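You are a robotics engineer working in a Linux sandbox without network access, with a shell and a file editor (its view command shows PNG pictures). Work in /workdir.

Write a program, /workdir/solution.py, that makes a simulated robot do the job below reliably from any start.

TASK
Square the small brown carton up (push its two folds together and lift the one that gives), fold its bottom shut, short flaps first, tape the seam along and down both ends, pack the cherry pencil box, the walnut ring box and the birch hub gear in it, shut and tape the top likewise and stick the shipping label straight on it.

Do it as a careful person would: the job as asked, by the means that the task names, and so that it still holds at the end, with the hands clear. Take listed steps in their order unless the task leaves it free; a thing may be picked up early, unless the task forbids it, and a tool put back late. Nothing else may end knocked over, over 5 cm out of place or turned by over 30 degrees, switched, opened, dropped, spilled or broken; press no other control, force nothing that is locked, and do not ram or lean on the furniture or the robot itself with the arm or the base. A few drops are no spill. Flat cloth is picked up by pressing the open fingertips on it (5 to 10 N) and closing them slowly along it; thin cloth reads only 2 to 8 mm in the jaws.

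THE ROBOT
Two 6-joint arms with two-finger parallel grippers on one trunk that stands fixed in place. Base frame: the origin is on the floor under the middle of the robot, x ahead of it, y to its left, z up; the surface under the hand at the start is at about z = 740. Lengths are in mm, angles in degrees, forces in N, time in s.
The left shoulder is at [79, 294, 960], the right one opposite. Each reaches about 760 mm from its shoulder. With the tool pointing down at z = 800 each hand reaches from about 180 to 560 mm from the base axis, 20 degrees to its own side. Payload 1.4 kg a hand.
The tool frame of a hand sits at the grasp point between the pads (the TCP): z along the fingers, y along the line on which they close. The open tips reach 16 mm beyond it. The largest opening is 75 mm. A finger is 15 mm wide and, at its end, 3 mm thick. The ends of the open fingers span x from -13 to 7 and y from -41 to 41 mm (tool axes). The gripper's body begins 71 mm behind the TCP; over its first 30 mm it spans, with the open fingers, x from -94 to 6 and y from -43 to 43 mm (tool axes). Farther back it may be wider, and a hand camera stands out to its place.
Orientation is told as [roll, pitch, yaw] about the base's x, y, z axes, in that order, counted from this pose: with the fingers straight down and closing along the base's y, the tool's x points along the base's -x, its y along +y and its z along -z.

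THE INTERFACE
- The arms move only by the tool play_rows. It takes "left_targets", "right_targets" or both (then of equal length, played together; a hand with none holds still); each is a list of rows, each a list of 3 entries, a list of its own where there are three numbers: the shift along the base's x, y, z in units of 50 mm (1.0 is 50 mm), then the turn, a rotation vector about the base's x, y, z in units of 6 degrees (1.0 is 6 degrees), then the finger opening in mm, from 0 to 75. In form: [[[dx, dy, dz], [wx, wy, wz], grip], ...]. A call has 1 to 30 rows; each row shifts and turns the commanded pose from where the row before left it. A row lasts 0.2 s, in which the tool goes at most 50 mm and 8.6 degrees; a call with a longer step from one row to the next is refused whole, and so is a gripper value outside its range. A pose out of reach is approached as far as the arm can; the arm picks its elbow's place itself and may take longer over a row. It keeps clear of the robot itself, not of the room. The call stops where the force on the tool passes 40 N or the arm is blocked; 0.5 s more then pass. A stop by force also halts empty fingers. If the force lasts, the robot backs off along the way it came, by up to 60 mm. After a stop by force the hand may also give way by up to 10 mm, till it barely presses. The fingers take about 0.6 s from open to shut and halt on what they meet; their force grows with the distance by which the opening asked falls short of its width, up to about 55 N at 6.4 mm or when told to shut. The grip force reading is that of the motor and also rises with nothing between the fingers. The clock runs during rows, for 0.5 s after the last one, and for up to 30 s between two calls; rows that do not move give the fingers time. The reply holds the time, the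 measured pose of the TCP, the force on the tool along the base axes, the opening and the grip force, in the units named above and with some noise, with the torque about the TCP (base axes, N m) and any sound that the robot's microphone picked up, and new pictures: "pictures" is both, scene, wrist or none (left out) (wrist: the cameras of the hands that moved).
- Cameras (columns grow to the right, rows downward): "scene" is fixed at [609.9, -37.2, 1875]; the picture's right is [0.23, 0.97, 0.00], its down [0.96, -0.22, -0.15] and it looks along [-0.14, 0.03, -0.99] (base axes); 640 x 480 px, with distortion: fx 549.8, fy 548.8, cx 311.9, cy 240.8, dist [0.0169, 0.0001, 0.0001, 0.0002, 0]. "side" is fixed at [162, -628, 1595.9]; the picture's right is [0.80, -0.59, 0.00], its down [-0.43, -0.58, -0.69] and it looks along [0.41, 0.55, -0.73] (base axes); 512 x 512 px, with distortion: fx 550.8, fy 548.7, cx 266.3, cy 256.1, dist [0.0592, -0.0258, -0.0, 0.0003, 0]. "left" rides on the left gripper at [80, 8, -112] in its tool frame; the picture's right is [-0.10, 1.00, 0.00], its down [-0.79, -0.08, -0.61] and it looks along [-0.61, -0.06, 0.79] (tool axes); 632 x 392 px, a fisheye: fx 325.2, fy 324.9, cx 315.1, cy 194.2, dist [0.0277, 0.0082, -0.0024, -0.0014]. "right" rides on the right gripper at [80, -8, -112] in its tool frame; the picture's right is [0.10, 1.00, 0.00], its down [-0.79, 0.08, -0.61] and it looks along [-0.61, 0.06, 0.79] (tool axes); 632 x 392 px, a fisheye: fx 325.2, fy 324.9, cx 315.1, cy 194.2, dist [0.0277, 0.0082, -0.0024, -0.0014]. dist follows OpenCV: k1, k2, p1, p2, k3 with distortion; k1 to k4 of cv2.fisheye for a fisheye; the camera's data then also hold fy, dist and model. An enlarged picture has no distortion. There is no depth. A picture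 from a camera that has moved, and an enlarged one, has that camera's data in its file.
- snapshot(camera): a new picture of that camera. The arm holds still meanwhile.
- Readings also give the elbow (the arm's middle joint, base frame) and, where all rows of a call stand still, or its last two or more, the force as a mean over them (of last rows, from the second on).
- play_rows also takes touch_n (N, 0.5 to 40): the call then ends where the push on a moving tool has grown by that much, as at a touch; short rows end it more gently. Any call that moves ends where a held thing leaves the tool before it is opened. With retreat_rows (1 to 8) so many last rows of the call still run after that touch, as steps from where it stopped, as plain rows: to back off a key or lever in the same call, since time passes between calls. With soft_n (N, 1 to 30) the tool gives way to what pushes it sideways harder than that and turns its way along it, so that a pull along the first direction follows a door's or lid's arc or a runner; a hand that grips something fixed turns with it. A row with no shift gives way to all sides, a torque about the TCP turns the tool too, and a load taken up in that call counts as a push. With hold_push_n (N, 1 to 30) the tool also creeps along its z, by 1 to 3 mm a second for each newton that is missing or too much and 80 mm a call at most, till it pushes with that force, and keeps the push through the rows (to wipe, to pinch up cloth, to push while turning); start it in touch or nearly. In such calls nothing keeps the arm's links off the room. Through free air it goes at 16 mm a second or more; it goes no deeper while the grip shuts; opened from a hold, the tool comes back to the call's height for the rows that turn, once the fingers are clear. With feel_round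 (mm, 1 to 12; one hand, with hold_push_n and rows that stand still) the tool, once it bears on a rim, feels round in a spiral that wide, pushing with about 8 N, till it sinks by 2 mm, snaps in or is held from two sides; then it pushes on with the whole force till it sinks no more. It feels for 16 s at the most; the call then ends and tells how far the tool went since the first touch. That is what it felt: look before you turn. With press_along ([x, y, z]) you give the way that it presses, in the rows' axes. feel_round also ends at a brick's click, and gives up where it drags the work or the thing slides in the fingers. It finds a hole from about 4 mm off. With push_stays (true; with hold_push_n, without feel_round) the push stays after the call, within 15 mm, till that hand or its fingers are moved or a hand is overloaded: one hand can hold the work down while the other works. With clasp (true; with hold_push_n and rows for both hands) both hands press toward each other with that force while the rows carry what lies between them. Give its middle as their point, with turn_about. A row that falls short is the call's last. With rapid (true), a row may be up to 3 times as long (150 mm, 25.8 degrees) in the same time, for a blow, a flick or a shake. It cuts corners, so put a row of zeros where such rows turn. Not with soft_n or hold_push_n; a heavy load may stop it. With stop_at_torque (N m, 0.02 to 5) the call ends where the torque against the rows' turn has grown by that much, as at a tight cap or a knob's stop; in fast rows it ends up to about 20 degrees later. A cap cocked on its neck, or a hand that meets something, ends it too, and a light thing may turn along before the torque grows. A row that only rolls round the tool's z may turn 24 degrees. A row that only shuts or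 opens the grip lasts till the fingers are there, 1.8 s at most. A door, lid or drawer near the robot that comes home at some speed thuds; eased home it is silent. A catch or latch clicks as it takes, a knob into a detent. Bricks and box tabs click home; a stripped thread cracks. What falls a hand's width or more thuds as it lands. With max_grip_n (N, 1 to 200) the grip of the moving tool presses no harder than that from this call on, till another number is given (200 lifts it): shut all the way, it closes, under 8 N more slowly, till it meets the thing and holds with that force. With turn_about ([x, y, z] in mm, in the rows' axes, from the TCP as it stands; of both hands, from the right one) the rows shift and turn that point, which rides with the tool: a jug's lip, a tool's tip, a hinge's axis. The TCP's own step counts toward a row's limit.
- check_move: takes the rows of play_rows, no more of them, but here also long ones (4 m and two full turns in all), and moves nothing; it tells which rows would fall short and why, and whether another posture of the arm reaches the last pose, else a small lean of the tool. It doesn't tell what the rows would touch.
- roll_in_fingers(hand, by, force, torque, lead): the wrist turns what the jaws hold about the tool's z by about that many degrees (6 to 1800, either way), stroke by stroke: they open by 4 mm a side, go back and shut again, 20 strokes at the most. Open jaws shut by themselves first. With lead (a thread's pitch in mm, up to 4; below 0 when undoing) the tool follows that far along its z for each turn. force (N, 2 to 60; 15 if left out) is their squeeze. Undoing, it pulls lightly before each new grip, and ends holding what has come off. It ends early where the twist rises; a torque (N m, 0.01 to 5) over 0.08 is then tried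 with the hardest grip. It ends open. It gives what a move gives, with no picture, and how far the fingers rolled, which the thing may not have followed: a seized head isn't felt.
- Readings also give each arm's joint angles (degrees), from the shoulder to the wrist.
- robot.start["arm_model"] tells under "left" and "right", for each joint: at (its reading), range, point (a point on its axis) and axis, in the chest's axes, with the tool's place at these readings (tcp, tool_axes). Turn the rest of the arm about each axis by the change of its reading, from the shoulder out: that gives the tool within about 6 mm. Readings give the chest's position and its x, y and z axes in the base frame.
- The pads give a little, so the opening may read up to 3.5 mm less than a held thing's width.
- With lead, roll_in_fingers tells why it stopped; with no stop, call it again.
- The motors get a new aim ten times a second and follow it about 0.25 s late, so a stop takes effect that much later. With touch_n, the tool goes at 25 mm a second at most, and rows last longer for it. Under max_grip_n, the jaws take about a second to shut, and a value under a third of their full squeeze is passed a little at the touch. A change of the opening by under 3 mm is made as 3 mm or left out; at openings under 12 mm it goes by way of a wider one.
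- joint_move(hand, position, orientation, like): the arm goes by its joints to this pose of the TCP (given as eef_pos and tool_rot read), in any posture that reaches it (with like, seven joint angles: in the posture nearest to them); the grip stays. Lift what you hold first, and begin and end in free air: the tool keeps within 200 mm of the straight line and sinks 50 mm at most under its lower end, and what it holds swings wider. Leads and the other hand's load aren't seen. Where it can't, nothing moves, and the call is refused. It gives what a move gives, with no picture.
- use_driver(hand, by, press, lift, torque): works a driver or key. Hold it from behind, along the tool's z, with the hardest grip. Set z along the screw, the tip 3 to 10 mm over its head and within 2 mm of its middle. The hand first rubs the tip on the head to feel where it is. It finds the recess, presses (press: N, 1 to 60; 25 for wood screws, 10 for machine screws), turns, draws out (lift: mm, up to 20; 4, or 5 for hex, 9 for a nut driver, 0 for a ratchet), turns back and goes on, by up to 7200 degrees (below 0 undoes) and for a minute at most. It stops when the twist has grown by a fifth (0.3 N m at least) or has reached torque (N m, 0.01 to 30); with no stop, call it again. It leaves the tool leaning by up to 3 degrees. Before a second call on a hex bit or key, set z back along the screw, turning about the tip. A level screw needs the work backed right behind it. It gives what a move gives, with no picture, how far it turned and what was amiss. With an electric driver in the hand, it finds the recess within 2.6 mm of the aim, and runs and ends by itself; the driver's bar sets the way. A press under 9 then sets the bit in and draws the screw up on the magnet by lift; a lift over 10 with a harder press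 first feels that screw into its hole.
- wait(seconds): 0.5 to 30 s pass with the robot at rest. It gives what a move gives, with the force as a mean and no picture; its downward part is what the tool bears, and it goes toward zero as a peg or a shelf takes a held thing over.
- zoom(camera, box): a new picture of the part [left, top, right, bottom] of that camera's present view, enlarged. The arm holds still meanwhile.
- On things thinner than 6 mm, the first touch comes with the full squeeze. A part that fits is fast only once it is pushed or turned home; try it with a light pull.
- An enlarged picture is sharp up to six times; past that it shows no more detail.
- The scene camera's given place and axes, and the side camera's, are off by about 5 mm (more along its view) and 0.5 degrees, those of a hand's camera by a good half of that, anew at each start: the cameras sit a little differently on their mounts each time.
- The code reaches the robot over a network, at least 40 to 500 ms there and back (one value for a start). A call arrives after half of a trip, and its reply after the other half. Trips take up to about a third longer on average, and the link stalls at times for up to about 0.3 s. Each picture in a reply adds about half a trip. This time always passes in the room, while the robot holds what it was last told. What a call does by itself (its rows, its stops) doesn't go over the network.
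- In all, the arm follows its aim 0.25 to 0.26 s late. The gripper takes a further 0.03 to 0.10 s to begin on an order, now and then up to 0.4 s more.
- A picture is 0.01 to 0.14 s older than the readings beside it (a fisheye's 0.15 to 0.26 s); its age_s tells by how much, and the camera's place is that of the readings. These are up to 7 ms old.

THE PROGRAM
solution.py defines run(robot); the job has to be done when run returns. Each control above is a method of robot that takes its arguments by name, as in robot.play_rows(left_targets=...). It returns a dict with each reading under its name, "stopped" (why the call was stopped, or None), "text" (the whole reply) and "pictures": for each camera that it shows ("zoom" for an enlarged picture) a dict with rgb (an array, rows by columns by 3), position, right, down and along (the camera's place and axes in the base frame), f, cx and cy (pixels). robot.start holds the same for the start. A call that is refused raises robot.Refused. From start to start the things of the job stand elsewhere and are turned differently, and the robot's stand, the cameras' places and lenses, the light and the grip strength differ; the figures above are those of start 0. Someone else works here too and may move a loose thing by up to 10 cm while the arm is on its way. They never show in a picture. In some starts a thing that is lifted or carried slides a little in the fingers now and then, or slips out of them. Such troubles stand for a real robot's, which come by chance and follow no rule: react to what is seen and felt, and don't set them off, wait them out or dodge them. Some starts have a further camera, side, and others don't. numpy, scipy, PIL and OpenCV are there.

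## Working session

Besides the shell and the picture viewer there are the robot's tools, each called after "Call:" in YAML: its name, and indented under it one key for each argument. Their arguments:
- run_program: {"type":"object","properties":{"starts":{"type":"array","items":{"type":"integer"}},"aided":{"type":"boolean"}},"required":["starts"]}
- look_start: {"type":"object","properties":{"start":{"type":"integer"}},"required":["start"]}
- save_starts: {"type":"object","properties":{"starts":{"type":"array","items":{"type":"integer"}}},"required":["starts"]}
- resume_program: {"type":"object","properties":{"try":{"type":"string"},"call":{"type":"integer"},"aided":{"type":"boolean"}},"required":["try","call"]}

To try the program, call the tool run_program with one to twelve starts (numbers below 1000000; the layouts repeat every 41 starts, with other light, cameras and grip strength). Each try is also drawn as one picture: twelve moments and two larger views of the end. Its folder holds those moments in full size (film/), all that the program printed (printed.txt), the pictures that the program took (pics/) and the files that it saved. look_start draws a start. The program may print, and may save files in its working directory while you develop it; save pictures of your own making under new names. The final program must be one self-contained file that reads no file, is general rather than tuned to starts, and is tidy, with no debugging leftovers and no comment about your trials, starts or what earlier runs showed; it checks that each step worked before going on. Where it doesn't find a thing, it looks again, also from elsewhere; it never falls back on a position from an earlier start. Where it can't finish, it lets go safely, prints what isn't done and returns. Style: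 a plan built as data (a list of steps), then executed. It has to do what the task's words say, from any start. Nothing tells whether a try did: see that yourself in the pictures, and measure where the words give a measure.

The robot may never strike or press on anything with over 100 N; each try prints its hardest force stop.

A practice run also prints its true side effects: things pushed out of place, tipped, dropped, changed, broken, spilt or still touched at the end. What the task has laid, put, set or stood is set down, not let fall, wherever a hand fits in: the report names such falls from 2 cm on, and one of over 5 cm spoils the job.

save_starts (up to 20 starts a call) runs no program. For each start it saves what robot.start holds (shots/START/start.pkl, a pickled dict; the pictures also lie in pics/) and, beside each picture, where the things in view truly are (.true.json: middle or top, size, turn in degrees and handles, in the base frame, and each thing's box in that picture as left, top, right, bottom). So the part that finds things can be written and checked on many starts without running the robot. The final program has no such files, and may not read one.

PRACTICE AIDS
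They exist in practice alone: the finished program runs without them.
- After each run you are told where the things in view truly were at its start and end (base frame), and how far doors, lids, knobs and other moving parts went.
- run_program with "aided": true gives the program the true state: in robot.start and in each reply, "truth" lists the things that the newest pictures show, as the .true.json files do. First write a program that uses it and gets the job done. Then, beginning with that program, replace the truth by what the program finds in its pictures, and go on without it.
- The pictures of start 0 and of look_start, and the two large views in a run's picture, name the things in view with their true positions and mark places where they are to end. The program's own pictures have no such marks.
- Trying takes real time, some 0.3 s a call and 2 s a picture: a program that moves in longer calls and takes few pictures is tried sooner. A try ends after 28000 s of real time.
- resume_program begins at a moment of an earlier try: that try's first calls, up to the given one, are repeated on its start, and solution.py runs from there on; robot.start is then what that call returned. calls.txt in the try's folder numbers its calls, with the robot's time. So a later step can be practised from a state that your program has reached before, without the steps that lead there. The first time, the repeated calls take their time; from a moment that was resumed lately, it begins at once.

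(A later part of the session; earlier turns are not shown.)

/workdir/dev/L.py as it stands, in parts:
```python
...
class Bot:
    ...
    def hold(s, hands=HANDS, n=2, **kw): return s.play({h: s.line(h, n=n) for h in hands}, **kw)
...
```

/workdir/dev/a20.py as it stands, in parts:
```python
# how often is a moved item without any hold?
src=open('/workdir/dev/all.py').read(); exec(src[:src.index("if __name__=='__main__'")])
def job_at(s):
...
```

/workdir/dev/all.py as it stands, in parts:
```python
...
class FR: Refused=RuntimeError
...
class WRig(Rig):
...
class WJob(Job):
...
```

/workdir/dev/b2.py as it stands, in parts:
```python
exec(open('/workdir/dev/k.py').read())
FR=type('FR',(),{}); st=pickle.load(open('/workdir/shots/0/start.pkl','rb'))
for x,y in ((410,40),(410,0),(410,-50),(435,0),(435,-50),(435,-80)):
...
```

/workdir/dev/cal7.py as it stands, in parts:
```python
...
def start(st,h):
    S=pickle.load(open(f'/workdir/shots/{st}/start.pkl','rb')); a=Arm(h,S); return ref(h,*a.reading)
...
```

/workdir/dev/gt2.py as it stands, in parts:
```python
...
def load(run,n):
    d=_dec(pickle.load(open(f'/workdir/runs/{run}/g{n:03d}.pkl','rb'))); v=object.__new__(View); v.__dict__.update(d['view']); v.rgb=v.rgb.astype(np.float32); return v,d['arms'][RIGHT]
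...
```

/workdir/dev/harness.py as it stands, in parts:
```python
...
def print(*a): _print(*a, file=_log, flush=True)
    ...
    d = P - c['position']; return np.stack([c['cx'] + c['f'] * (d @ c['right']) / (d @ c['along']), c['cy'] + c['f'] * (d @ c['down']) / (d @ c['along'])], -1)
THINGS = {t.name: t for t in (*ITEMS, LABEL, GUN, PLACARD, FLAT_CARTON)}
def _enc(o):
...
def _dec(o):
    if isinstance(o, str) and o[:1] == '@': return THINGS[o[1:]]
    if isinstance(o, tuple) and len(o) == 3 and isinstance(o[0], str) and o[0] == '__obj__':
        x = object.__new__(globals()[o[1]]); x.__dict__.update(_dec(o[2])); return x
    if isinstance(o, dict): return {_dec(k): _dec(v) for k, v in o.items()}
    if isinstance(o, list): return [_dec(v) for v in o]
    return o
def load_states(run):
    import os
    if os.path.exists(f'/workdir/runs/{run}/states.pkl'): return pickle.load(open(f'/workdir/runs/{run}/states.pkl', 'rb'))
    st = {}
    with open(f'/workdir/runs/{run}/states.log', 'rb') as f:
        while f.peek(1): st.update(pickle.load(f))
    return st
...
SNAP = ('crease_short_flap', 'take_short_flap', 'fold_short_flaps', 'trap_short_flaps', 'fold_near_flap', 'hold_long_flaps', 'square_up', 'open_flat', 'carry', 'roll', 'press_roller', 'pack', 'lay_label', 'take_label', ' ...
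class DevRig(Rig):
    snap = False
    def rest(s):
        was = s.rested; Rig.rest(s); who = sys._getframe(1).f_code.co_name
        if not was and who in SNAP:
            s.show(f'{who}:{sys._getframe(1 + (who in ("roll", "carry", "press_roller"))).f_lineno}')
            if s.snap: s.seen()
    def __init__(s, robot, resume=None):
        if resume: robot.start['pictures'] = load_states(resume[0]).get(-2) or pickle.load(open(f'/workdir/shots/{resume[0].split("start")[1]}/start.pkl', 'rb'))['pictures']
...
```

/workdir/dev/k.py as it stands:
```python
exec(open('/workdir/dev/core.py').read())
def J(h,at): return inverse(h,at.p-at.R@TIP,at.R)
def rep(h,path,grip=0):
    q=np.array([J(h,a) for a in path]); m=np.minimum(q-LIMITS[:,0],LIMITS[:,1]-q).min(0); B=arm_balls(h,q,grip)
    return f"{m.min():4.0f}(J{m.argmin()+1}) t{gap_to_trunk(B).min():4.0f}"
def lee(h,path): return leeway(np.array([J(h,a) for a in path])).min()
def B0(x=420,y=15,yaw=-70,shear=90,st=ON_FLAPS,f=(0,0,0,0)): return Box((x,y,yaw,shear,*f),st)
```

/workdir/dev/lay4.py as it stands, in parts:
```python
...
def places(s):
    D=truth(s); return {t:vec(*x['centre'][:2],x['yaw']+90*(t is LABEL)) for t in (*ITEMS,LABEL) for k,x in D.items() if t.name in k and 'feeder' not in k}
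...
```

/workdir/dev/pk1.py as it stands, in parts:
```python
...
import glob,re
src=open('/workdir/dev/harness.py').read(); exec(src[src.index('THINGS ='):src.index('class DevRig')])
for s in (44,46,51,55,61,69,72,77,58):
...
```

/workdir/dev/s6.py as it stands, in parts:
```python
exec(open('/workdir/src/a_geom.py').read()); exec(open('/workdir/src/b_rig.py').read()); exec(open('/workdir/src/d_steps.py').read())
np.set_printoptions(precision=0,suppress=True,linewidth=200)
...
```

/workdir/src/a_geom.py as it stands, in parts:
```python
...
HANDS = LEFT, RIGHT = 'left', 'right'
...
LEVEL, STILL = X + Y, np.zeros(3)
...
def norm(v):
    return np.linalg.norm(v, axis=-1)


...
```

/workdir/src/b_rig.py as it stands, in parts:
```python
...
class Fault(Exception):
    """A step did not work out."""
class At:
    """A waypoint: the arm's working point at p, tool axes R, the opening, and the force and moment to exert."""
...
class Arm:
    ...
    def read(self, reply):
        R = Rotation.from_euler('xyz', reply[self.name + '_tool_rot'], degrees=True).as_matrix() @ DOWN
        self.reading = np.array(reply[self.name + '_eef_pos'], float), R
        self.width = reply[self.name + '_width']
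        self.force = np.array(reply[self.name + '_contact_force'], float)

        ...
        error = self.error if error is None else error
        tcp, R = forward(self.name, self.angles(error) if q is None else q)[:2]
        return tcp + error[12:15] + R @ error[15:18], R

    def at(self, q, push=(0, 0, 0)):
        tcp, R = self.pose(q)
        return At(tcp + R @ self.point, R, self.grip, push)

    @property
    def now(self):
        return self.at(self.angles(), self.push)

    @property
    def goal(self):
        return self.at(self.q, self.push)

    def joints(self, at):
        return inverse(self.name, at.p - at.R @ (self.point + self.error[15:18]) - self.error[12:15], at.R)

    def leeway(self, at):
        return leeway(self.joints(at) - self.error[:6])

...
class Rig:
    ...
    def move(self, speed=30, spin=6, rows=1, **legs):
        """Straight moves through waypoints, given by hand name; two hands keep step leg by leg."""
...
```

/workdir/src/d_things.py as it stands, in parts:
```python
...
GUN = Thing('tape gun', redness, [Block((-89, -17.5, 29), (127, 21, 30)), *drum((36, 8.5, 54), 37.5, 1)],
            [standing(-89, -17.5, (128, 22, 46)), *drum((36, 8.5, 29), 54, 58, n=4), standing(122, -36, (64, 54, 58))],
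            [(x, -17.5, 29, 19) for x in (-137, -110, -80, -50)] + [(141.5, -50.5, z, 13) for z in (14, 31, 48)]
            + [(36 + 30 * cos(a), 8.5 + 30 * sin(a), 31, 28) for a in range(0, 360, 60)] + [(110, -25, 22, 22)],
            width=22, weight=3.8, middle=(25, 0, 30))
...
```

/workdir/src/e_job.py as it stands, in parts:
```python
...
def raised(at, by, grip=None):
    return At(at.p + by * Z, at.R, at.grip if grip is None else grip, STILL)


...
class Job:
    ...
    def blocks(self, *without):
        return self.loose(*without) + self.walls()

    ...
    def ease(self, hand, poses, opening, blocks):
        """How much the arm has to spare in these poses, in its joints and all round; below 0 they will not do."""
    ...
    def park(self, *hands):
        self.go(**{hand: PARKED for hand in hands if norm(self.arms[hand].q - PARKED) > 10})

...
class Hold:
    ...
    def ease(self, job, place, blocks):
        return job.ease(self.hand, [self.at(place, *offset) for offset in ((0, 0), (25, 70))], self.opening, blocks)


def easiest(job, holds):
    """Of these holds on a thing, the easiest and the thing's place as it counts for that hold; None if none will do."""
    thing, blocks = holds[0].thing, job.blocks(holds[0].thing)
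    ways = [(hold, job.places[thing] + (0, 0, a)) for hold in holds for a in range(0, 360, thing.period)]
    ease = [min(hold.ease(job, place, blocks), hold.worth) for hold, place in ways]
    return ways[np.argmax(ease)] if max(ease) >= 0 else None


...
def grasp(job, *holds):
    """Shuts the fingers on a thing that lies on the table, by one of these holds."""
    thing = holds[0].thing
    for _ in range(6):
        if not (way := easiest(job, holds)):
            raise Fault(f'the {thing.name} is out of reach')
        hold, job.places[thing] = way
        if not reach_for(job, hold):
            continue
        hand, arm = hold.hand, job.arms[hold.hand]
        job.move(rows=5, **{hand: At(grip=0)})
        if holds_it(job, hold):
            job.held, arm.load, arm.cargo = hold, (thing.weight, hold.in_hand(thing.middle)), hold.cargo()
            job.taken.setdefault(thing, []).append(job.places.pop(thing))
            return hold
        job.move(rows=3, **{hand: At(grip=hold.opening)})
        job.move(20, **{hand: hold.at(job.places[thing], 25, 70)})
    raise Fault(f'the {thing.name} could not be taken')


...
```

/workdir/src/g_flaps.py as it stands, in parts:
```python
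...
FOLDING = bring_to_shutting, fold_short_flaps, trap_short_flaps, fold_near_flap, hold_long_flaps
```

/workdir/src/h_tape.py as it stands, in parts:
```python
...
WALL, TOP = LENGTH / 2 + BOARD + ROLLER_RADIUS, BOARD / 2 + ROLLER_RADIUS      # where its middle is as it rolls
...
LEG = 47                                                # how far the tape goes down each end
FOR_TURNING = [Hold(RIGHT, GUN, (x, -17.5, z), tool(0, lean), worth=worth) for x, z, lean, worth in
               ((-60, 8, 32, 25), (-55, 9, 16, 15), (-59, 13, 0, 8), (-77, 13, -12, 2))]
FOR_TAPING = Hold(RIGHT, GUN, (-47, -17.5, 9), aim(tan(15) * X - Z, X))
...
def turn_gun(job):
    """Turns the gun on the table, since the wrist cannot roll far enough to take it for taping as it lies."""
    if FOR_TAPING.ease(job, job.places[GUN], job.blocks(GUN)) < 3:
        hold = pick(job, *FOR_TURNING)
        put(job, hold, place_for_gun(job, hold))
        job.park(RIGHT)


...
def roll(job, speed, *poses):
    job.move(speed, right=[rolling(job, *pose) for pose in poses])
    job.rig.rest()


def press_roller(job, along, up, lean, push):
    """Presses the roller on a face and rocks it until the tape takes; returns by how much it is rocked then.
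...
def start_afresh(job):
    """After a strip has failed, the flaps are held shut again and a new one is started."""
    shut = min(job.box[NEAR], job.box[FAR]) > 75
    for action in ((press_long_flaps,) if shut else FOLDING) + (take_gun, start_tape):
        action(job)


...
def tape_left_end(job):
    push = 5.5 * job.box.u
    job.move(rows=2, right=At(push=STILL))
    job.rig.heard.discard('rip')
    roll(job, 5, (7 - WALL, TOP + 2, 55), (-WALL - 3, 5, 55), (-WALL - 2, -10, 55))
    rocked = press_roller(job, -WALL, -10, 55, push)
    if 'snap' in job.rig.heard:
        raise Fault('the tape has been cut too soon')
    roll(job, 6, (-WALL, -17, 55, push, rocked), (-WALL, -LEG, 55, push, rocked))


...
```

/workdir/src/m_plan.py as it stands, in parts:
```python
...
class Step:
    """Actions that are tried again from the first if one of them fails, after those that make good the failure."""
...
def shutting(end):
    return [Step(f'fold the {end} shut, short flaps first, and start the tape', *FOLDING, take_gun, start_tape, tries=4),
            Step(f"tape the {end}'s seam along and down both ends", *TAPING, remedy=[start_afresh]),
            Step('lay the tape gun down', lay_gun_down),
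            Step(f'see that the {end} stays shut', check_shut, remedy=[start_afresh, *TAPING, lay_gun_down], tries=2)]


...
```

```bash
cd /workdir && python3 - <<'E'
import re
def sub(path, old, new):
    s=open(path).read(); assert s.count(old)==1,(path,old,s.count(old)); open(path,'w').write(s.replace(old,new))
sub('src/h_tape.py','''    """Turns the gun on the table, since the wrist cannot roll far enough to take it for taping as it lies."""
    if FOR_TAPING.ease(job, job.places[GUN], job.blocks(GUN)) < 3:
        hold''','''    """Lays the gun anew if it has gone astray, or if the wrist cannot roll far enough to take it for taping as it lies."""
    place = job.places[GUN]
    astray = norm((place - job.taken.get(GUN, [place])[0]) * LEVEL) > 120
    if (astray or FOR_TAPING.ease(job, place, job.blocks(GUN)) < 3) and easiest(job, FOR_TURNING):
        hold''')
sub('src/h_tape.py','''    for action in ((press_long_flaps,) if shut else FOLDING) + (take_gun, start_tape):''',
'''    for action in (turn_gun, *([press_long_flaps] if shut else FOLDING), take_gun, start_tape):''')
sub('src/h_tape.py','''    push = 5.5 * job.box.u
    job.move(rows=2, right=At(push=STILL))
    job.rig.heard.discard('rip')
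    roll(job, 5, (7 - WALL, TOP + 2, 55), (-WALL - 3, 5, 55), (-WALL - 2, -10, 55))
    rocked = press_roller(job, -WALL, -10, 55, push)
    if 'snap' in job.rig.heard:
        raise Fault('the tape has been cut too soon')
    roll(job, 6, (-WALL, -17, 55, push, rocked), (-WALL, -LEG, 55, push, rocked))
''','''    push, up = 5.5 * job.box.u, -10
    job.move(rows=2, right=At(push=STILL))
    job.rig.heard.discard('rip')
    roll(job, 5, (7 - WALL, TOP + 2, 55), (-WALL - 3, 5, 55), (-WALL - 2, up, 55))
    if job.right.above_goal > 3:                        # pressed there, the roller would ride back over the edge
        up -= job.right.above_goal - 1
        roll(job, 5, (-WALL - 2, up, 55))
    rocked = press_roller(job, -WALL, up, 55, push)
    if 'snap' in job.rig.heard:
        raise Fault('the tape has been cut too soon')
    roll(job, 6, (-WALL, up - 7, 55, push, rocked), (-WALL, -LEG, 55, push, rocked))
''')
sub('src/b_rig.py','''    def joints(self, at):
''','''    @property
    def above_goal(self):
        return self.now.p[2] - self.goal.p[2]

    def joints(self, at):
''')
sub('src/e_job.py','''        hand, arm = hold.hand, job.arms[hold.hand]
        job.move(rows=5, **{hand: At(grip=0)})
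''','''        hand, arm = hold.hand, job.arms[hold.hand]
        if arm.above_goal > 4:                          # the fingertips bear on something, and would jam as they shut
            arm.trim = np.zeros(6)
            job.move(rows=3, **{hand: raised(arm.goal, arm.above_goal + 1)})
        job.move(rows=5, **{hand: At(grip=0)})
''')
sub('src/m_plan.py','''    return [Step(f'fold the {end} shut, short flaps first, and start the tape', *FOLDING, take_gun, start_tape, tries=4),''',
'''    return [Step(f'fold the {end} shut, short flaps first, and start the tape', *FOLDING, take_gun, start_tape,
                 remedy=[turn_gun], tries=4),''')
E
grep -n "FOLDING =" src/*.py; cat dev/final.sh; cat dev/all.py | head -80; cat src/g_flaps.py
```

```text
src/g_flaps.py:206:FOLDING = bring_to_shutting, fold_short_flaps, trap_short_flaps, fold_near_flap, hold_long_flaps
#!/bin/bash
cd /workdir; python3 - <<'P'
import glob,re
s=''.join(open(f).read() for f in sorted(glob.glob('src/[a-z]_*.py')))
s=re.sub(r'\n+(# -{20,} )',r'\n\n\n\1',s); s=re.sub(r'\n{4,}','\n\n\n',s).rstrip()+'\n'
open('solution.py','w').write(s)
P
python3 -m py_compile solution.py; wc -l solution.py; md5sum solution.py
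# kinematic dry run of the whole plan on all layouts
exec(open('/workdir/dev/k.py').read())
import traceback,time
LAY=pickle.load(open('/workdir/dev/lay.pkl','rb')); P_=print
class FR: Refused=RuntimeError
def forearm_gap(a,b): return np.minimum(gap_between(a[...,:33,:],b[...,33:,:]),gap_between(a[...,30:,:],b))
def edge_balls(blocks): return np.vstack([np.c_[b.points(np.array(list(itertools.product((-1,-.5,0,.5,1),(0,),(-1,0,1))))),np.full(15,1.5)] for b in blocks])
class WRig(Rig):
    def __init__(s): Rig.__init__(s,FR); s.log={}; s.n=0; s.tag=''; s.eyes.touched=lambda *a:0; s.eyes.look=lambda *a,**k:None; s.rows=0; s.heard=type('H',(set,),dict(clear=lambda s:0,discard=lambda s,x:0,__contains__=lambda h,x: x=='rip' or s.tag=='cut_tape'))()
    def rest(s): pass
    def settle(s,*a,**k): pass
    show=seen=dlook=keep=lambda *a,**k: None
    def note(s,k,v): r=s.log.setdefault(s.tag,{}); r[k]=min(r.get(k,999),int(v))
    def play(s,paths,pictures='none',**kw):
        B={}; j=s.job; free=traceback.extract_stack()[-2].name=='glide'; s.rows+=len(next(iter(paths.values())))+3
        for h in HANDS:
            a=s.arms[h]; path=paths.get(h,[a.goal]); q=np.array([a.joints(at) for at in path]); B[h]=b=arm_balls(h,q,path[-1].grip)
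            if h in paths:
                m=np.minimum(q-LIMITS[:,0],LIMITS[:,1]-q).min(0)
                if m.min()<3: s.note(f'{h[0]}J{m.argmin()+1}',m.min())
                if m.min()<-3: raise Fault('reach')
                if (g:=gap_to_trunk(b).min())<12: s.note(h[0]+'trunk',g)
                if a.cargo is not None: b=np.concatenate([b,placed(a.cargo,*forward(h,q)[:2])],-2)
                fr=[f.name for f in traceback.extract_stack()]
                for t,p in [*j.places.items()]+[(None,None)]*(j.table is not None):
                    if t is not None and (t is getattr(j,'last',None) and {'grasp','pick','put'}&set(fr) or t is LABEL and 'take_label' in fr and not free): continue
                    if (g:=min(x.gap(b).min() for x in (t.blocks(p) if t else j.walls())))<10: s.note(h[0]+':'+(t.name[:4] if t else 'wall'),g)
                a.q,a.grip,a.push=q[-1],path[-1].grip,path[-1].push; a.give=0*a.give; a.reading=forward(h,a.q)[:2]; a.width=max(a.grip,2.6)
        if not free and s.tag!='fold_short_flaps' and (g:=forearm_gap(B[LEFT],B[RIGHT]).min())<40: s.note('fore',g)
        if j.box.shear>5:
            for t,p in j.places.items():
                if (g:=min(x.gap(edge_balls(j.box.plates())) for x in t.blocks(p)))<10: s.note('C:'+t.name[:4],g)
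        return {'stopped':None,'text':''}
class WJob(Job):
    def fit_box(s,*a,**k):
        if 'fold_near_flap' in [f.name for f in traceback.extract_stack()] and k.get('near')==7: s.box=s.box.but(near=28); s.right.q=s.right.joints(on_near_flap(s.box,28)); s.right.reading=forward(RIGHT,s.right.q)[:2]
        return True
    def fit_thing(s,v,t,least=0): s.last=t; return not least
    def seek(s,name,fits,*a):
        if name!='label' or s.label is None: fits([])
    see=where=hung=lambda *a: None
PLAN=[p for p in PLAN if 'stays shut' not in p.text]; tape_is_up=lambda *a:0; holds_it=lambda *a:True; import os; gun_in_fingers=lambda job,guess,spread: guess+(0,0,0,float(os.environ.get("SLIP",0))*(spread[3]>1))
_put=put
def put(job,hold,place): _put(job,hold,place); job.moves.append(f"{hold.thing.name[:4]}{hold.hand[0].upper()}{np.round(place).astype(int).tolist()}".replace(' ',''))
def dry(s,steps=None):
    global print
    FR.start=pickle.load(open(f'/workdir/shots/{s}/start.pkl','rb')); j=WJob(WRig()); j.rig.job=j; L=LAY[s]; j.table=L['table']; j.box=Box(L['box'],LYING); j.moves=[]
    j.places={t:L[t.name] for t in (PLACARD,GUN,LABEL,*ITEMS)}; print=lambda *a:None; err=''; t=time.time()
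    try:
        j.park(*HANDS); j.rig.log={}
        for st in PLAN[2:steps]:
            for a in st.actions: j.rig.tag=getattr(a,'func',a).__name__; a(j)
    except Fault as e: err=f'FAULT {j.rig.tag}: {e}'
    finally: print=P_
    if j.label_hold: err+=f' LBL {j.label_hold} {way_to_take(j,j.label_hold)[0]:.0f},{way_to_take(j,j.label_hold)[1]} {way_to_lay(j,j.label_hold)[0]:.0f},{way_to_lay(j,j.label_hold)[1]}'
    return f"{s:2d} T{j.turning.astype(int).tolist()[:2]} {j.opening_place.astype(int).tolist()[:2]}{j.spot.astype(int).tolist()} {' '.join(m for k,m in enumerate(j.moves) if m[:4]!='tape' or all(x[:4]!='tape' for x in j.moves[:k]))} | "+' | '.join(k+' '+' '.join(f'{a}={b}' for a,b in v.items()) for k,v in j.rig.log.items())+' '+err
if __name__=='__main__':
    import multiprocessing as mp
    with mp.get_context('fork').Pool(2) as p:
        for r in p.imap(dry,list(map(int,sys.argv[1:])) or range(40)): print(r,flush=True)

# ----------------------------------------------------------------------------- the flaps

def pinching_short_flap(box, flap, angle=0, force=0):
    """The right hand's hold on either short flap."""
    hinge, crease, inward = box.crease(flap)
    along = cos(angle) * Z + sin(angle) * inward
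    lean = np.interp(box.yaw, (-100, WORK_YAW), (35, 26 - 2.5 * SIDE[flap])) + 6 * (box.stance == UPRIGHT)
    return At(hinge + 6 * crease + 48 * along, aim(tan(lean) * crease - along, -crease), None,
              -force * Z, force / 4 * (0.28 - 0.19 * sin(angle)) * np.cross(Z, inward))


def pinch(job, hand, pose, opening=50, **spread):
    """Takes a flap between the fingers; pose gives the grasp for the carton as it is found."""
    job.approach(lambda box: {hand: backed(pose(box), 65, opening)}, **spread)
    job.move(15, **{hand: backed(pose(job.box), 50)})
    job.rig.settle(hand, within=5)
    job.move(15, **{hand: pose(job.box)})
    job.move(rows=4, **{hand: At(grip=0)})
    if job.arms[hand].width < 1.2:
        job.move(20, **{hand: [At(grip=30), backed(pose(job.box), 65)]})
        raise Fault('the fingers missed the flap')


def take_short_flap(job, flap, place):
    """Pinches a short flap and carries the carton by it to this place."""
    job.park(LEFT)
    pinch(job, RIGHT, lambda box: pinching_short_flap(box, flap, box[flap]), shear=3, right=5)
    start, job.box = job.box, job.box.but(**dict(zip(NUMBERS, place)))
    lift = (start.stance == ON_FLAPS) * 6
    job.move(10, 3, right=[raised(pinching_short_flap(box, flap, -lift), 2 * lift + 1) for box in (start, job.box)])
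    job.rig.rest()
    job.move(6, 3, right=pinching_short_flap(job.box, flap))


def off_its_spot(job):
    return (np.abs(job.box.numbers[:3] - (*job.spot, WORK_YAW - 2)) > (20, 22, 7)).any()


def shift_box(job, place):
    take_short_flap(job, RIGHT, place)
    job.let_go(RIGHT)
    job.find_box(RIGHT, free=[RIGHT], shear=3, right=5)


def bring_to_shutting(job):
    if job.box[RIGHT] < 35 and off_its_spot(job):
        shift_box(job, (*job.spot, WORK_YAW))


def crease_short_flap(job, flap):
    """Breaks a short flap's stiff crease by bending it in the fingers."""
    take_short_flap(job, flap, (*job.spot, WORK_YAW))
    job.move(8, 4, right=[pinching_short_flap(job.box, flap, a, force) for a, force in ((8, 2), (20, 4), (36, 4), (51, 4))])
    job.rig.rest()
    job.move(8, 6, right=[pinching_short_flap(job.box, flap, a, force) for a, force in ((40, 2.5), (28, 1), (22, 0))])
    job.let_go(RIGHT)
    job.box = job.box.but(**{flap: 24})


def on_flap(box, flap, angle, radius, R, force=0, along=0):
    """The shut fingertips on the outside of a flap that is folded by this angle."""
    hinge, crease, inward = box.crease(flap)
    way, outside = sin(angle) * inward + cos(angle) * Z, sin(angle) * Z - cos(angle) * inward
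    thick = BOARD / 2 + np.abs(outside @ R) @ vec(7.5, 3, 0)
    return At(hinge + along * crease + radius * way + thick * outside, R, 0, -force * outside)


def on_short_flap(box, hand, angle, force=0, radius=None):
    inward = box.crease(hand)[2]
    if hand == LEFT:
        lean, tilt = np.interp(angle, (0, 60, 90, 120, 150), (25, 35, 35, 28, 15)), np.interp(angle, (0, 45, 120), (20, 12, 4))
        along, camera = 0, -inward
    else:
        lean, tilt = np.interp(angle, (0, 60, 90), (12, 20, 28)), np.interp(angle, (0, 45, 90), (35, 28, 27))
        along, camera = np.interp(angle, (45, 90), (0, 10)), -inward - tan(np.interp(angle, (0, 90), (38, 60))) * box.w
    return on_flap(box, hand, angle, radius or np.interp(angle, (30, 90), (68, 59 + 3 * SIDE[hand])),
                   aim(tan(lean) * inward + tan(tilt) * box.w - Z, camera), force, along)


def fold_short_flaps(job):
    """Pushes both short flaps in; the left is bent so far that it stays, the right hand keeps the right one down."""
    def pushing(angle, force=0, radius=None):
        return {hand: on_short_flap(job.box, hand, min(angle, end), force, radius)
                for hand, end in ((LEFT, 180), (RIGHT, 92))}

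    if job.box[FAR] > 18:
        return
    start = min(job.box[LEFT], job.box[RIGHT])
    job.approach(lambda box: dict(reversed(pushing(start - 25, 0, 125).items())), shear=3, left=5, right=5)
    job.move(15, **together(pushing(start - 28, 0, 72), pushing(start - 12)))
    job.move(8, **together(*(pushing(a, np.interp(a - start, (0, 25), (0.5, 4.2))) for a in np.linspace(start, 92, 6))))
    job.move(8, **together(*(pushing(a, 4) for a in (110, 130, 156))))
    job.rig.rest()
    job.move(10, **together(pushing(130, 3), pushing(110, 2.5), pushing(92, 2.5)))
    job.move(15, left=[on_short_flap(job.box, LEFT, 60), on_short_flap(job.box, LEFT, 25, 0, 130)])
    job.box = job.box.but(left=88, right=90)


def pinching_far_flap(box, angle=0, effort=0):
    """The left hand on the far flap's end, so flat that the near flap's corner passes the gripper."""
    along, lean = cos(angle) * Z - sin(angle) * box.w, 67 if box.stance == UPRIGHT else 70
    return At(box.crease(FAR)[0] - 91 * box.u + 48 * along, aim(tan(lean) * box.u - along, -along), None,
              -3.5 * effort * Z, effort * (0.37 - 0.16 * sin(angle)) * box.u)


def on_near_flap(box, angle, force=0, radius=None):
    R = aim(tan(np.interp(angle, (0, 90), (33, 40))) * box.w - tan(np.interp(angle, (0, 90), (18, 28))) * box.u - Z, -box.w)
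    radius = radius or np.interp(angle, (0, 30, 90), (61, 56, 57))
    return on_flap(box, NEAR, angle, radius, R, force, np.interp(angle, (40, 90), (0, 15)))


def on_far_flap(box, angle, force=0, radius=None, grip=26):
    """The left hand's farther finger on the far flap; at the end the nearer one is on the near flap."""
    at = on_flap(box, FAR, angle, radius or np.interp(angle, (40, 90), (66, 62)), aim(tan(38) * box.u - Z, -box.u), force, -30)
    return At(at.p - (grip / 2 + np.interp(angle, (60, 90), (3, 1.5))) * box.w, at.R, grip, at.push)


def far_angle(box):
    """The far flap has to press the short ones well down until the near flap is over them, and then to make way for it."""
    return 63 if box[NEAR] < 15 else 44


def against_each_other(box, angle, force):
    """The right hand pushes the near flap and the left, which holds the far one, pushes back."""
    at, hold = on_near_flap(box, angle, force), pinching_far_flap(box, far_angle(box), 1)
    return {RIGHT: at, LEFT: At(hold.p, hold.R, None, hold.push[:3] - at.push[:3] * LEVEL,
                                hold.push[3:] - np.cross(at.p - hold.p, at.push[:3]) * Z / 1000)}


def trap_short_flaps(job):
    """The left hand bends the far flap over the short ones, which frees the right hand."""
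    pinch(job, LEFT, lambda box: pinching_far_flap(box, box[FAR]), 50 if job.box[FAR] < 18 else 34, shear=3, far=4)
    box, angle = job.box, far_angle(job.box)
    if box[FAR] < 18:
        job.move(8, 4, left=[pinching_far_flap(box, a, m) for a, m in ((10, 0.4), (20, 0.7), (32, 0.9), (44, 1))])
        job.move(10, right=raised(job.right.goal, 12))
        job.move(right=on_flap(box, RIGHT, 15, 110, on_short_flap(box, RIGHT, 15).R, along=-20))
    job.move(8, 4, left=pinching_far_flap(box, angle, 1))
    job.rig.rest()
    job.box = box.but(far=angle, right=88)
    if off_its_spot(job):
        job.box = job.box.but(x=job.spot[0], y=job.spot[1], yaw=WORK_YAW - 2)
        job.move(8, 3, left=pinching_far_flap(job.box, angle, 0.7))
        job.move(rows=2, left=pinching_far_flap(job.box, angle, 1))


def fold_near_flap(job):
    """Pushes ever harder until both the picture and the fingertips tell that the crease has given, then on until shut."""
    start = max(job.box[NEAR], 0)
    job.go(right=on_near_flap(job.box, start - 20, 0, 125))
    box = job.find_box(RIGHT, x=6, y=6, yaw=3, shear=3, near=4, far=6)
    job.move(15, right=on_near_flap(box, start - 14, 0, 66))
    job.move(8, rows=2, **against_each_other(box, start, 1))
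    for force in (8.5, 10, 11.5, 2, 10, 12, 14):
        job.move(4, rows=4, **against_each_other(box, start + min(2 * force, 18), force))
        seen = job.find_box(RIGHT, states=[{NEAR: start + a} for a in (0, 15, 30, 45)], x=6, y=6, yaw=3, shear=3, near=7, far=4)
        tip = job.right.now.p - seen.crease(NEAR)[0]
        felt = atan2(tip @ seen.w + 5, tip[2])
        if min(seen[NEAR], felt) > 20:
            break
        if felt > seen[NEAR] + 30:
            raise Fault('the fingers have slid off the near flap')
    else:
        raise Fault('the near flap does not give')
    bent = box.but(near=max(start, 27))
    job.move(8, 4, rows=2, **together(*(against_each_other(state, bent[NEAR], 5.5) for state in (box, bent))))
    job.rig.rest()
    for angles in np.array_split(np.linspace(bent[NEAR] + 6, 93, 7), 2):
        job.move(8, **together(*(against_each_other(bent, a, 7) for a in angles)))
        job.rig.rest()
        if norm(job.right.now.p - job.right.goal.p) > 25:
            raise Fault('the near flap is stuck')


def hold_long_flaps(job):
    """The left hand leaves the far flap, pushes it shut from outside and ends with a finger on either long flap."""
    job.move(rows=3, right=At(on_near_flap(job.box, 90).p, push=-15 * Z), left=At(push=job.left.push * 0.7))
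    job.move(8, left=pinching_far_flap(job.box, 30, 0.15))
    job.let_go(LEFT, 70)
    job.box = job.box.but(near=90, right=90, left=90, far=30)
    job.go(left=on_far_flap(job.box, 0, 0, 135))
    box = job.find_box(LEFT, states=({}, {NEAR: 15}), shear=2, far=10, near=4)
    if box[NEAR] < 70:
        raise Fault('the near flap is not shut')
    job.move(rows=3, right=At(on_near_flap(box, 90).p, push=-15 * Z))
    job.move(15, left=[on_far_flap(box, box[FAR] - 22, 0, 100), on_far_flap(box, box[FAR] - 16)])
    for angles in np.split(np.linspace(box[FAR], 88, 6), 2):
        job.move(8, left=[on_far_flap(box, a, np.interp(a - box[FAR], (0, 20), (1, 6))) for a in angles])
        job.rig.rest()
    job.move(rows=5, left=on_far_flap(box, 90, 19), right=At(push=-4 * Z))
    job.draw_back(RIGHT, 60)
    job.box = box.but(far=90)
    box = job.find_box(RIGHT, states=({}, {NEAR: 45}, {FAR: 45}), shear=2, far=3, near=3)
    if min(box[NEAR], box[FAR]) < 75:
        raise Fault('the left hand does not hold both long flaps')


def press_long_flaps(job):
    """The left hand takes the same hold on flaps that are shut already."""
    box = job.approach(lambda box: {LEFT: raised(on_far_flap(box, 90), 60)}, shear=2)
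    job.move(10, left=on_far_flap(box, 90))
    job.move(rows=5, left=on_far_flap(box, 90, 19))


FOLDING = bring_to_shutting, fold_short_flaps, trap_short_flaps, fold_near_flap, hold_long_flaps
```

```bash
cd /workdir && cp -r src src_bak19 && timeout 500 python3 dev/all.py 0 13 27 23 5 31 | cut -c1-330; cat > /tmp/q.py <<'E'
import sys
src=open('/workdir/dev/all.py').read().split("if __name__")[0]
exec(src)
_h=open('/workdir/dev/harness.py').read(); exec(_h[_h.index('THINGS ='):_h.index('class DevRig')])
st=load_states('111_start109'); d=_dec(pickle.loads(st[338]))
FR.start=pickle.load(open('/workdir/shots/0/start.pkl','rb')); j=WJob(WRig()); j.rig.job=j; j.moves=[]
j.__dict__.update(d['mem']['job']); j.park(*HANDS)
for a in (turn_gun,turn_gun,take_gun):
    j.rig.tag=a.__name__; a(j); print(a.__name__, j.moves, j.rig.log)
E
python3 /tmp/q.py; bash dev/final.sh
```

```text
 0 T[415, 15] [435, -50][432, -55] ringL[280,360,0] tapeR[404,-488,30] |   LBL (20, -1) 8,28 1,(-35, 0, 23)
13 T[373, -55] [393, -110][432, -55] pencR[280,-580,-60] ringR[340,-720,0] hubL[480,160,0] tapeR[-107,-644,-16] ringR[460,140,0] pencR[520,-160,-90] pencL[520,120,-30] | make_room rtrunk=9 r:wall=8 | stand_on_flaps ltrunk=11 | pack l:wall=8 | bring_to_labelling r:plac=6  LBL (0, 1) 5,42 8,(35, 180, 23)
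27 T[415, 15] [435, -50][432, -55] ringL[420,400,0] hubL[520,380,0] tapeR[505,-559,32] | make_room l:ring=7 l:penc=8  LBL (20, -1) 8,28 1,(-35, 0, 23)
23 T[415, 15] [410, 10][402, -60] ringL[480,320,0] hubL[520,420,0] tapeR[429,-462,32] |   LBL (-40, 1) 1,28 7,(35, 180, 37)
 5 T[415, 15] [435, -30][432, -55] pencL[420,320,0] hubL[540,400,0] ringL[280,380,0] tapeR[418,-562,30] | make_room l:wall=8 | pack l:wall=8  LBL (-40, 1) 6,42 6,(35, 180, 44)
31 T[415, 15] [435, 20][432, -55] hubL[420,340,0] tapeR[384,-466,30] |   LBL (-50, 1) 7,35 8,(35, 180, 30)
turn_gun ['tapeR[488,-566,28]'] {}
turn_gun ['tapeR[488,-566,28]'] {}
2499 solution.py
036cb85bf3268c8c1bc7815befecbfb8  solution.py
Traceback (most recent call last):
  File "/tmp/q.py", line 9, in <module>
    j.rig.tag=a.__name__; a(j); print(a.__name__, j.moves, j.rig.log)
                          ~^^^
  File "/workdir/src/h_tape.py", line 75, in take_gun
    before = gun_in_fingers(job, np.zeros(4), vec(4, 3, 3, 0.3))
  File "<string>", line 32, in gun_in_fingers
IndexError: list index out of range
```

Call:
run_program:
  starts: [109,105,111,112,113,114,115,116,117,118,119,120]
  aided: false

```text
start 109: the program ran to its end; ended at 1262 s after 722 calls; force stops 0; side effects: none; picture: runs/112_start109/film.png
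truly, at the start (base frame, mm): small brown carton middle [408.0, 9.0, 742.0], turned -79.0 degrees; cherry pencil box middle [432.0, 290.0, 757.0], turned 179.0 degrees; small brown carton inside top [364.0, 0.0, 818.0], turned -79.0 degrees; walnut ring box middle [595.0, 243.0, 760.0], turned -118.0 degrees; birch hub gear middle [608.0, -50.0, 754.0], turned -132.0 degrees; shipping label middle [711.0, -433.0, 815.0], turned -117.0 degrees; small brown carton back bottom flap middle [349.0, -155.0, 751.0], turned to 0.0 degrees (shut 90.0, open 0.0); small brown carton left bottom flap middle [318.0, 27.0, 748.0], turned to 0.0 degrees (shut 90.0, open 0.0); small brown carton right bottom flap middle [359.0, -189.0, 744.0], turned to -0.0 degrees (shut 90.0, open 0.0); small brown carton left wall middle [401.0, 43.0, 748.0], turned to 2.0 degrees (shut 90.0, open 0.0); small brown carton back wall middle [436.0, -139.0, 751.0], turned to 178.0 degrees (shut 90.0, open 0.0); small brown carton front bottom flap middle [321.0, -8.0, 742.0], turned to 0.0 degrees (shut 90.0, open 0.0); small brown carton right wall middle [443.0, -173.0, 744.0], turned to 2.0 degrees (shut 90.0, open 0.0); small brown carton left top flap middle [485.0, 59.0, 748.0], turned to 0.0 degrees (shut 90.0, open 0.0); small brown carton front top flap middle [495.0, 25.0, 742.0], turned to 0.0 degrees (shut 90.0, open 0.0); small brown carton back top flap middle [523.0, -122.0, 751.0], turned to 0.0 degrees (shut 90.0, open 0.0)
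truly, at the end (base frame, mm): small brown carton middle [484.0, 4.0, 792.0], turned -41.0 degrees; cherry pencil box middle [436.0, -97.0, 764.0], turned 140.0 degrees; small brown carton inside top [434.0, -54.0, 748.0], turned -41.0 degrees; walnut ring box middle [463.0, -41.0, 765.0], turned -139.0 degrees; birch hub gear middle [508.0, -81.0, 761.0], turned -39.0 degrees; shipping label middle [711.0, -433.0, 815.0], turned -117.0 degrees; small brown carton back top flap middle [413.0, -87.0, 843.0], turned to 90.1 degrees (shut 90.0, open 0.0); small brown carton back wall middle [388.0, -116.0, 792.0], turned to 92.3 degrees (shut 90.0, open 0.0); small brown carton right top flap middle [491.0, -105.0, 839.0], turned to 90.0 degrees (shut 90.0, open 0.0); small brown carton right wall middle [521.0, -129.0, 792.0], turned to 87.7 degrees (shut 90.0, open 0.0); small brown carton front top flap middle [459.0, -25.0, 843.0], turned to 90.3 degrees (shut 90.0, open 0.0); small brown carton left top flap middle [381.0, -7.0, 836.0], turned to 94.0 degrees (shut 90.0, open 0.0); red tape gun middle [498.0, -555.0, 769.0], turned -1.0 degrees; small brown carton back bottom flap middle [413.0, -87.0, 742.0], turned to 90.0 degrees (shut 90.0, open 0.0); small brown carton right bottom flap middle [491.0, -105.0, 745.0], turned to 89.7 degrees (shut 90.0, open 0.0); small brown carton left wall middle [351.0, 17.0, 792.0], turned to 87.7 degrees (shut 90.0, open 0.0)
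truly, parts that move: small brown carton back bottom flap turns from 90 (shut) to 0 (open) degrees: 0 at the start, -20.6 to 90.3 on the way, 90 at the end; small brown carton left bottom flap turns from 90 (shut) to 0 (open) degrees: 0 at the start, -6.2 to 167.8 on the way, 89.7 at the end; small brown carton right bottom flap turns from 90 (shut) to 0 (open) degrees: -0 at the start, -5.8 to 99.7 on the way, 89.7 at the end; small brown carton left wall turns from 90 (shut) to 0 (open) degrees: 2 at the start, 2 to 135 on the way, 87.7 at the end; small brown carton back wall turns from 90 (shut) to 0 (open) degrees: 178 at the start, 45 to 178 on the way, 92.3 at the end; small brown carton front bottom flap turns from 90 (shut) to 0 (open) degrees: 0 at the start, -3.2 to 90.4 on the way, 90 at the end; small brown carton right wall turns from 90 (shut) to 0 (open) degrees: 2 at the start, 2 to 135 on the way, 87.7 at the end; small brown carton left top flap turns from 90 (shut) to 0 (open) degrees: 0 at the start, -1.4 to 168 on the way, 94 at the end
Could not put the tape gun back: the tape gun does not lie at its place.
Could not put the tape gun back: the tape gun is out of reach.
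Could not put the tape gun back: the tape gun is out of reach.
Not done: put the tape gun back; turn the carton for the label; take the label off the feeder; lay the label on the carton; press the label down; draw the hands clear.

start 105: the program ran to its end; ended at 1499 s after 801 calls; force stops 0; side effects: none; picture: runs/112_start105/film.png
truly, at the start (base frame, mm): cherry pencil box middle [373.0, 361.0, 757.0], turned 44.0 degrees; small brown carton inside top [317.0, -26.0, 818.0], turned -119.0 degrees; walnut ring box middle [372.0, 152.0, 760.0], turned -24.0 degrees; birch hub gear middle [502.0, 126.0, 754.0], turned 84.0 degrees; shipping label middle [522.0, -313.0, 815.0], turned -74.0 degrees; small brown carton left bottom flap middle [299.0, 24.0, 748.0], turned to 0.0 degrees (shut 90.0, open 0.0); small brown carton back wall middle [285.0, -179.0, 751.0], turned to 178.0 degrees (shut 90.0, open 0.0); small brown carton front bottom flap middle [278.0, -5.0, 742.0], turned to 0.0 degrees (shut 90.0, open 0.0); small brown carton left wall middle [373.0, -17.0, 748.0], turned to 2.0 degrees (shut 90.0, open 0.0); small brown carton back bottom flap middle [207.0, -137.0, 751.0], turned to 0.0 degrees (shut 90.0, open 0.0); small brown carton back top flap middle [363.0, -222.0, 751.0], turned to 0.0 degrees (shut 90.0, open 0.0); small brown carton right wall middle [268.0, -210.0, 744.0], turned to 2.0 degrees (shut 90.0, open 0.0); small brown carton front top flap middle [434.0, -90.0, 742.0], turned to 0.0 degrees (shut 90.0, open 0.0); small brown carton right top flap middle [343.0, -251.0, 744.0], turned to -0.0 degrees (shut 90.0, open 0.0); small brown carton left top flap middle [448.0, -57.0, 748.0],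 turned to 0.0 degrees (shut 90.0, open 0.0); label feeder middle [547.0, -306.0, 777.0], turned -74.0 degrees
truly, at the end (base frame, mm): small brown carton middle [450.0, -4.0, 792.0], turned -42.0 degrees; cherry pencil box middle [402.0, -102.0, 764.0], turned -43.0 degrees; small brown carton inside top [398.0, -61.0, 748.0], turned -42.0 degrees; walnut ring box middle [433.0, -43.0, 765.0], turned 42.0 degrees; shipping label middle [375.0, -91.0, 845.0], turned 48.0 degrees; small brown carton back top flap middle [377.0, -94.0, 843.0], turned to 90.2 degrees (shut 90.0, open 0.0); red tape gun middle [426.0, -466.0, 769.0], turned 15.0 degrees; small brown carton right top flap middle [454.0, -113.0, 839.0], turned to 89.9 degrees (shut 90.0, open 0.0); small brown carton back wall middle [351.0, -122.0, 792.0], turned to 92.4 degrees (shut 90.0, open 0.0); label feeder middle [547.0, -305.0, 777.0], turned -74.0 degrees; small brown carton right wall middle [484.0, -138.0, 792.0], turned to 87.6 degrees (shut 90.0, open 0.0); small brown carton front top flap middle [424.0, -32.0, 843.0], turned to 90.2 degrees (shut 90.0, open 0.0); small brown carton left top flap middle [347.0, -13.0, 836.0], turned to 94.0 degrees (shut 90.0, open 0.0); small brown carton back bottom flap middle [377.0, -94.0, 742.0], turned to 90.0 degrees (shut 90.0, open 0.0); small brown carton left wall middle [317.0, 12.0, 792.0], turned to 87.6 degrees (shut 90.0, open 0.0)
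truly, parts that move: small brown carton left bottom flap turns from 90 (shut) to 0 (open) degrees: 0 at the start, -5.7 to 165.6 on the way, 89.7 at the end; small brown carton back wall turns from 90 (shut) to 0 (open) degrees: 178 at the start, 45 to 178 on the way, 92.4 at the end; small brown carton front bottom flap turns from 90 (shut) to 0 (open) degrees: 0 at the start, -2.6 to 90.4 on the way, 90 at the end; small brown carton left wall turns from 90 (shut) to 0 (open) degrees: 2 at the start, 2 to 135 on the way, 87.6 at the end; small brown carton back bottom flap turns from 90 (shut) to 0 (open) degrees: 0 at the start, -19.5 to 90.3 on the way, 90 at the end; small brown carton back top flap turns from 90 (shut) to 0 (open) degrees: 0 at the start, -2.2 to 90.4 on the way, 90.2 at the end; small brown carton right wall turns from 90 (shut) to 0 (open) degrees: 2 at the start, 2 to 135 on the way, 87.6 at the end; small brown carton front top flap turns from 90 (shut) to 0 (open) degrees: 0 at the start, -0.6 to 90.3 on the way, 90.2 at the end
Could not put the tape gun back: the tape gun does not lie at its place.
The label is 0.2 degrees off straight.
The carton is packed, taped and labelled.

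start 111: the program ran to its end; ended at 1199 s after 729 calls; force stops 0; side effects: none; picture: runs/112_start111/film.png
truly, at the start (base frame, mm): small brown carton middle [342.0, 40.0, 742.0], turned -77.0 degrees; cherry pencil box middle [298.0, 224.0, 757.0], turned 175.0 degrees; small brown carton inside top [298.0, 29.0, 818.0], turned -77.0 degrees; walnut ring box middle [499.0, 233.0, 760.0], turned 175.0 degrees; birch hub gear middle [283.0, 375.0, 754.0], turned 165.0 degrees; shipping label middle [509.0, -252.0, 815.0], turned -83.0 degrees; small brown carton front bottom flap middle [255.0, 19.0, 742.0], turned to 0.0 degrees (shut 90.0, open 0.0); small brown carton back bottom flap middle [290.0, -127.0, 751.0], turned to 0.0 degrees (shut 90.0, open 0.0); small brown carton left bottom flap middle [251.0, 54.0, 748.0], turned to 0.0 degrees (shut 90.0, open 0.0); small brown carton back wall middle [377.0, -106.0, 751.0], turned to 178.0 degrees (shut 90.0, open 0.0); small brown carton left wall middle [334.0, 74.0, 748.0], turned to 2.0 degrees (shut 90.0, open 0.0); small brown carton right bottom flap middle [302.0, -160.0, 744.0], turned to -0.0 degrees (shut 90.0, open 0.0); small brown carton right wall middle [385.0, -140.0, 744.0], turned to 2.0 degrees (shut 90.0, open 0.0); small brown carton left top flap middle [416.0, 94.0, 748.0], turned to 0.0 degrees (shut 90.0, open 0.0); small brown carton front top flap middle [428.0, 61.0, 742.0], turned to 0.0 degrees (shut 90.0, open 0.0); small brown carton back top flap middle [463.0, -85.0, 751.0], turned to 0.0 degrees (shut 90.0, open 0.0)
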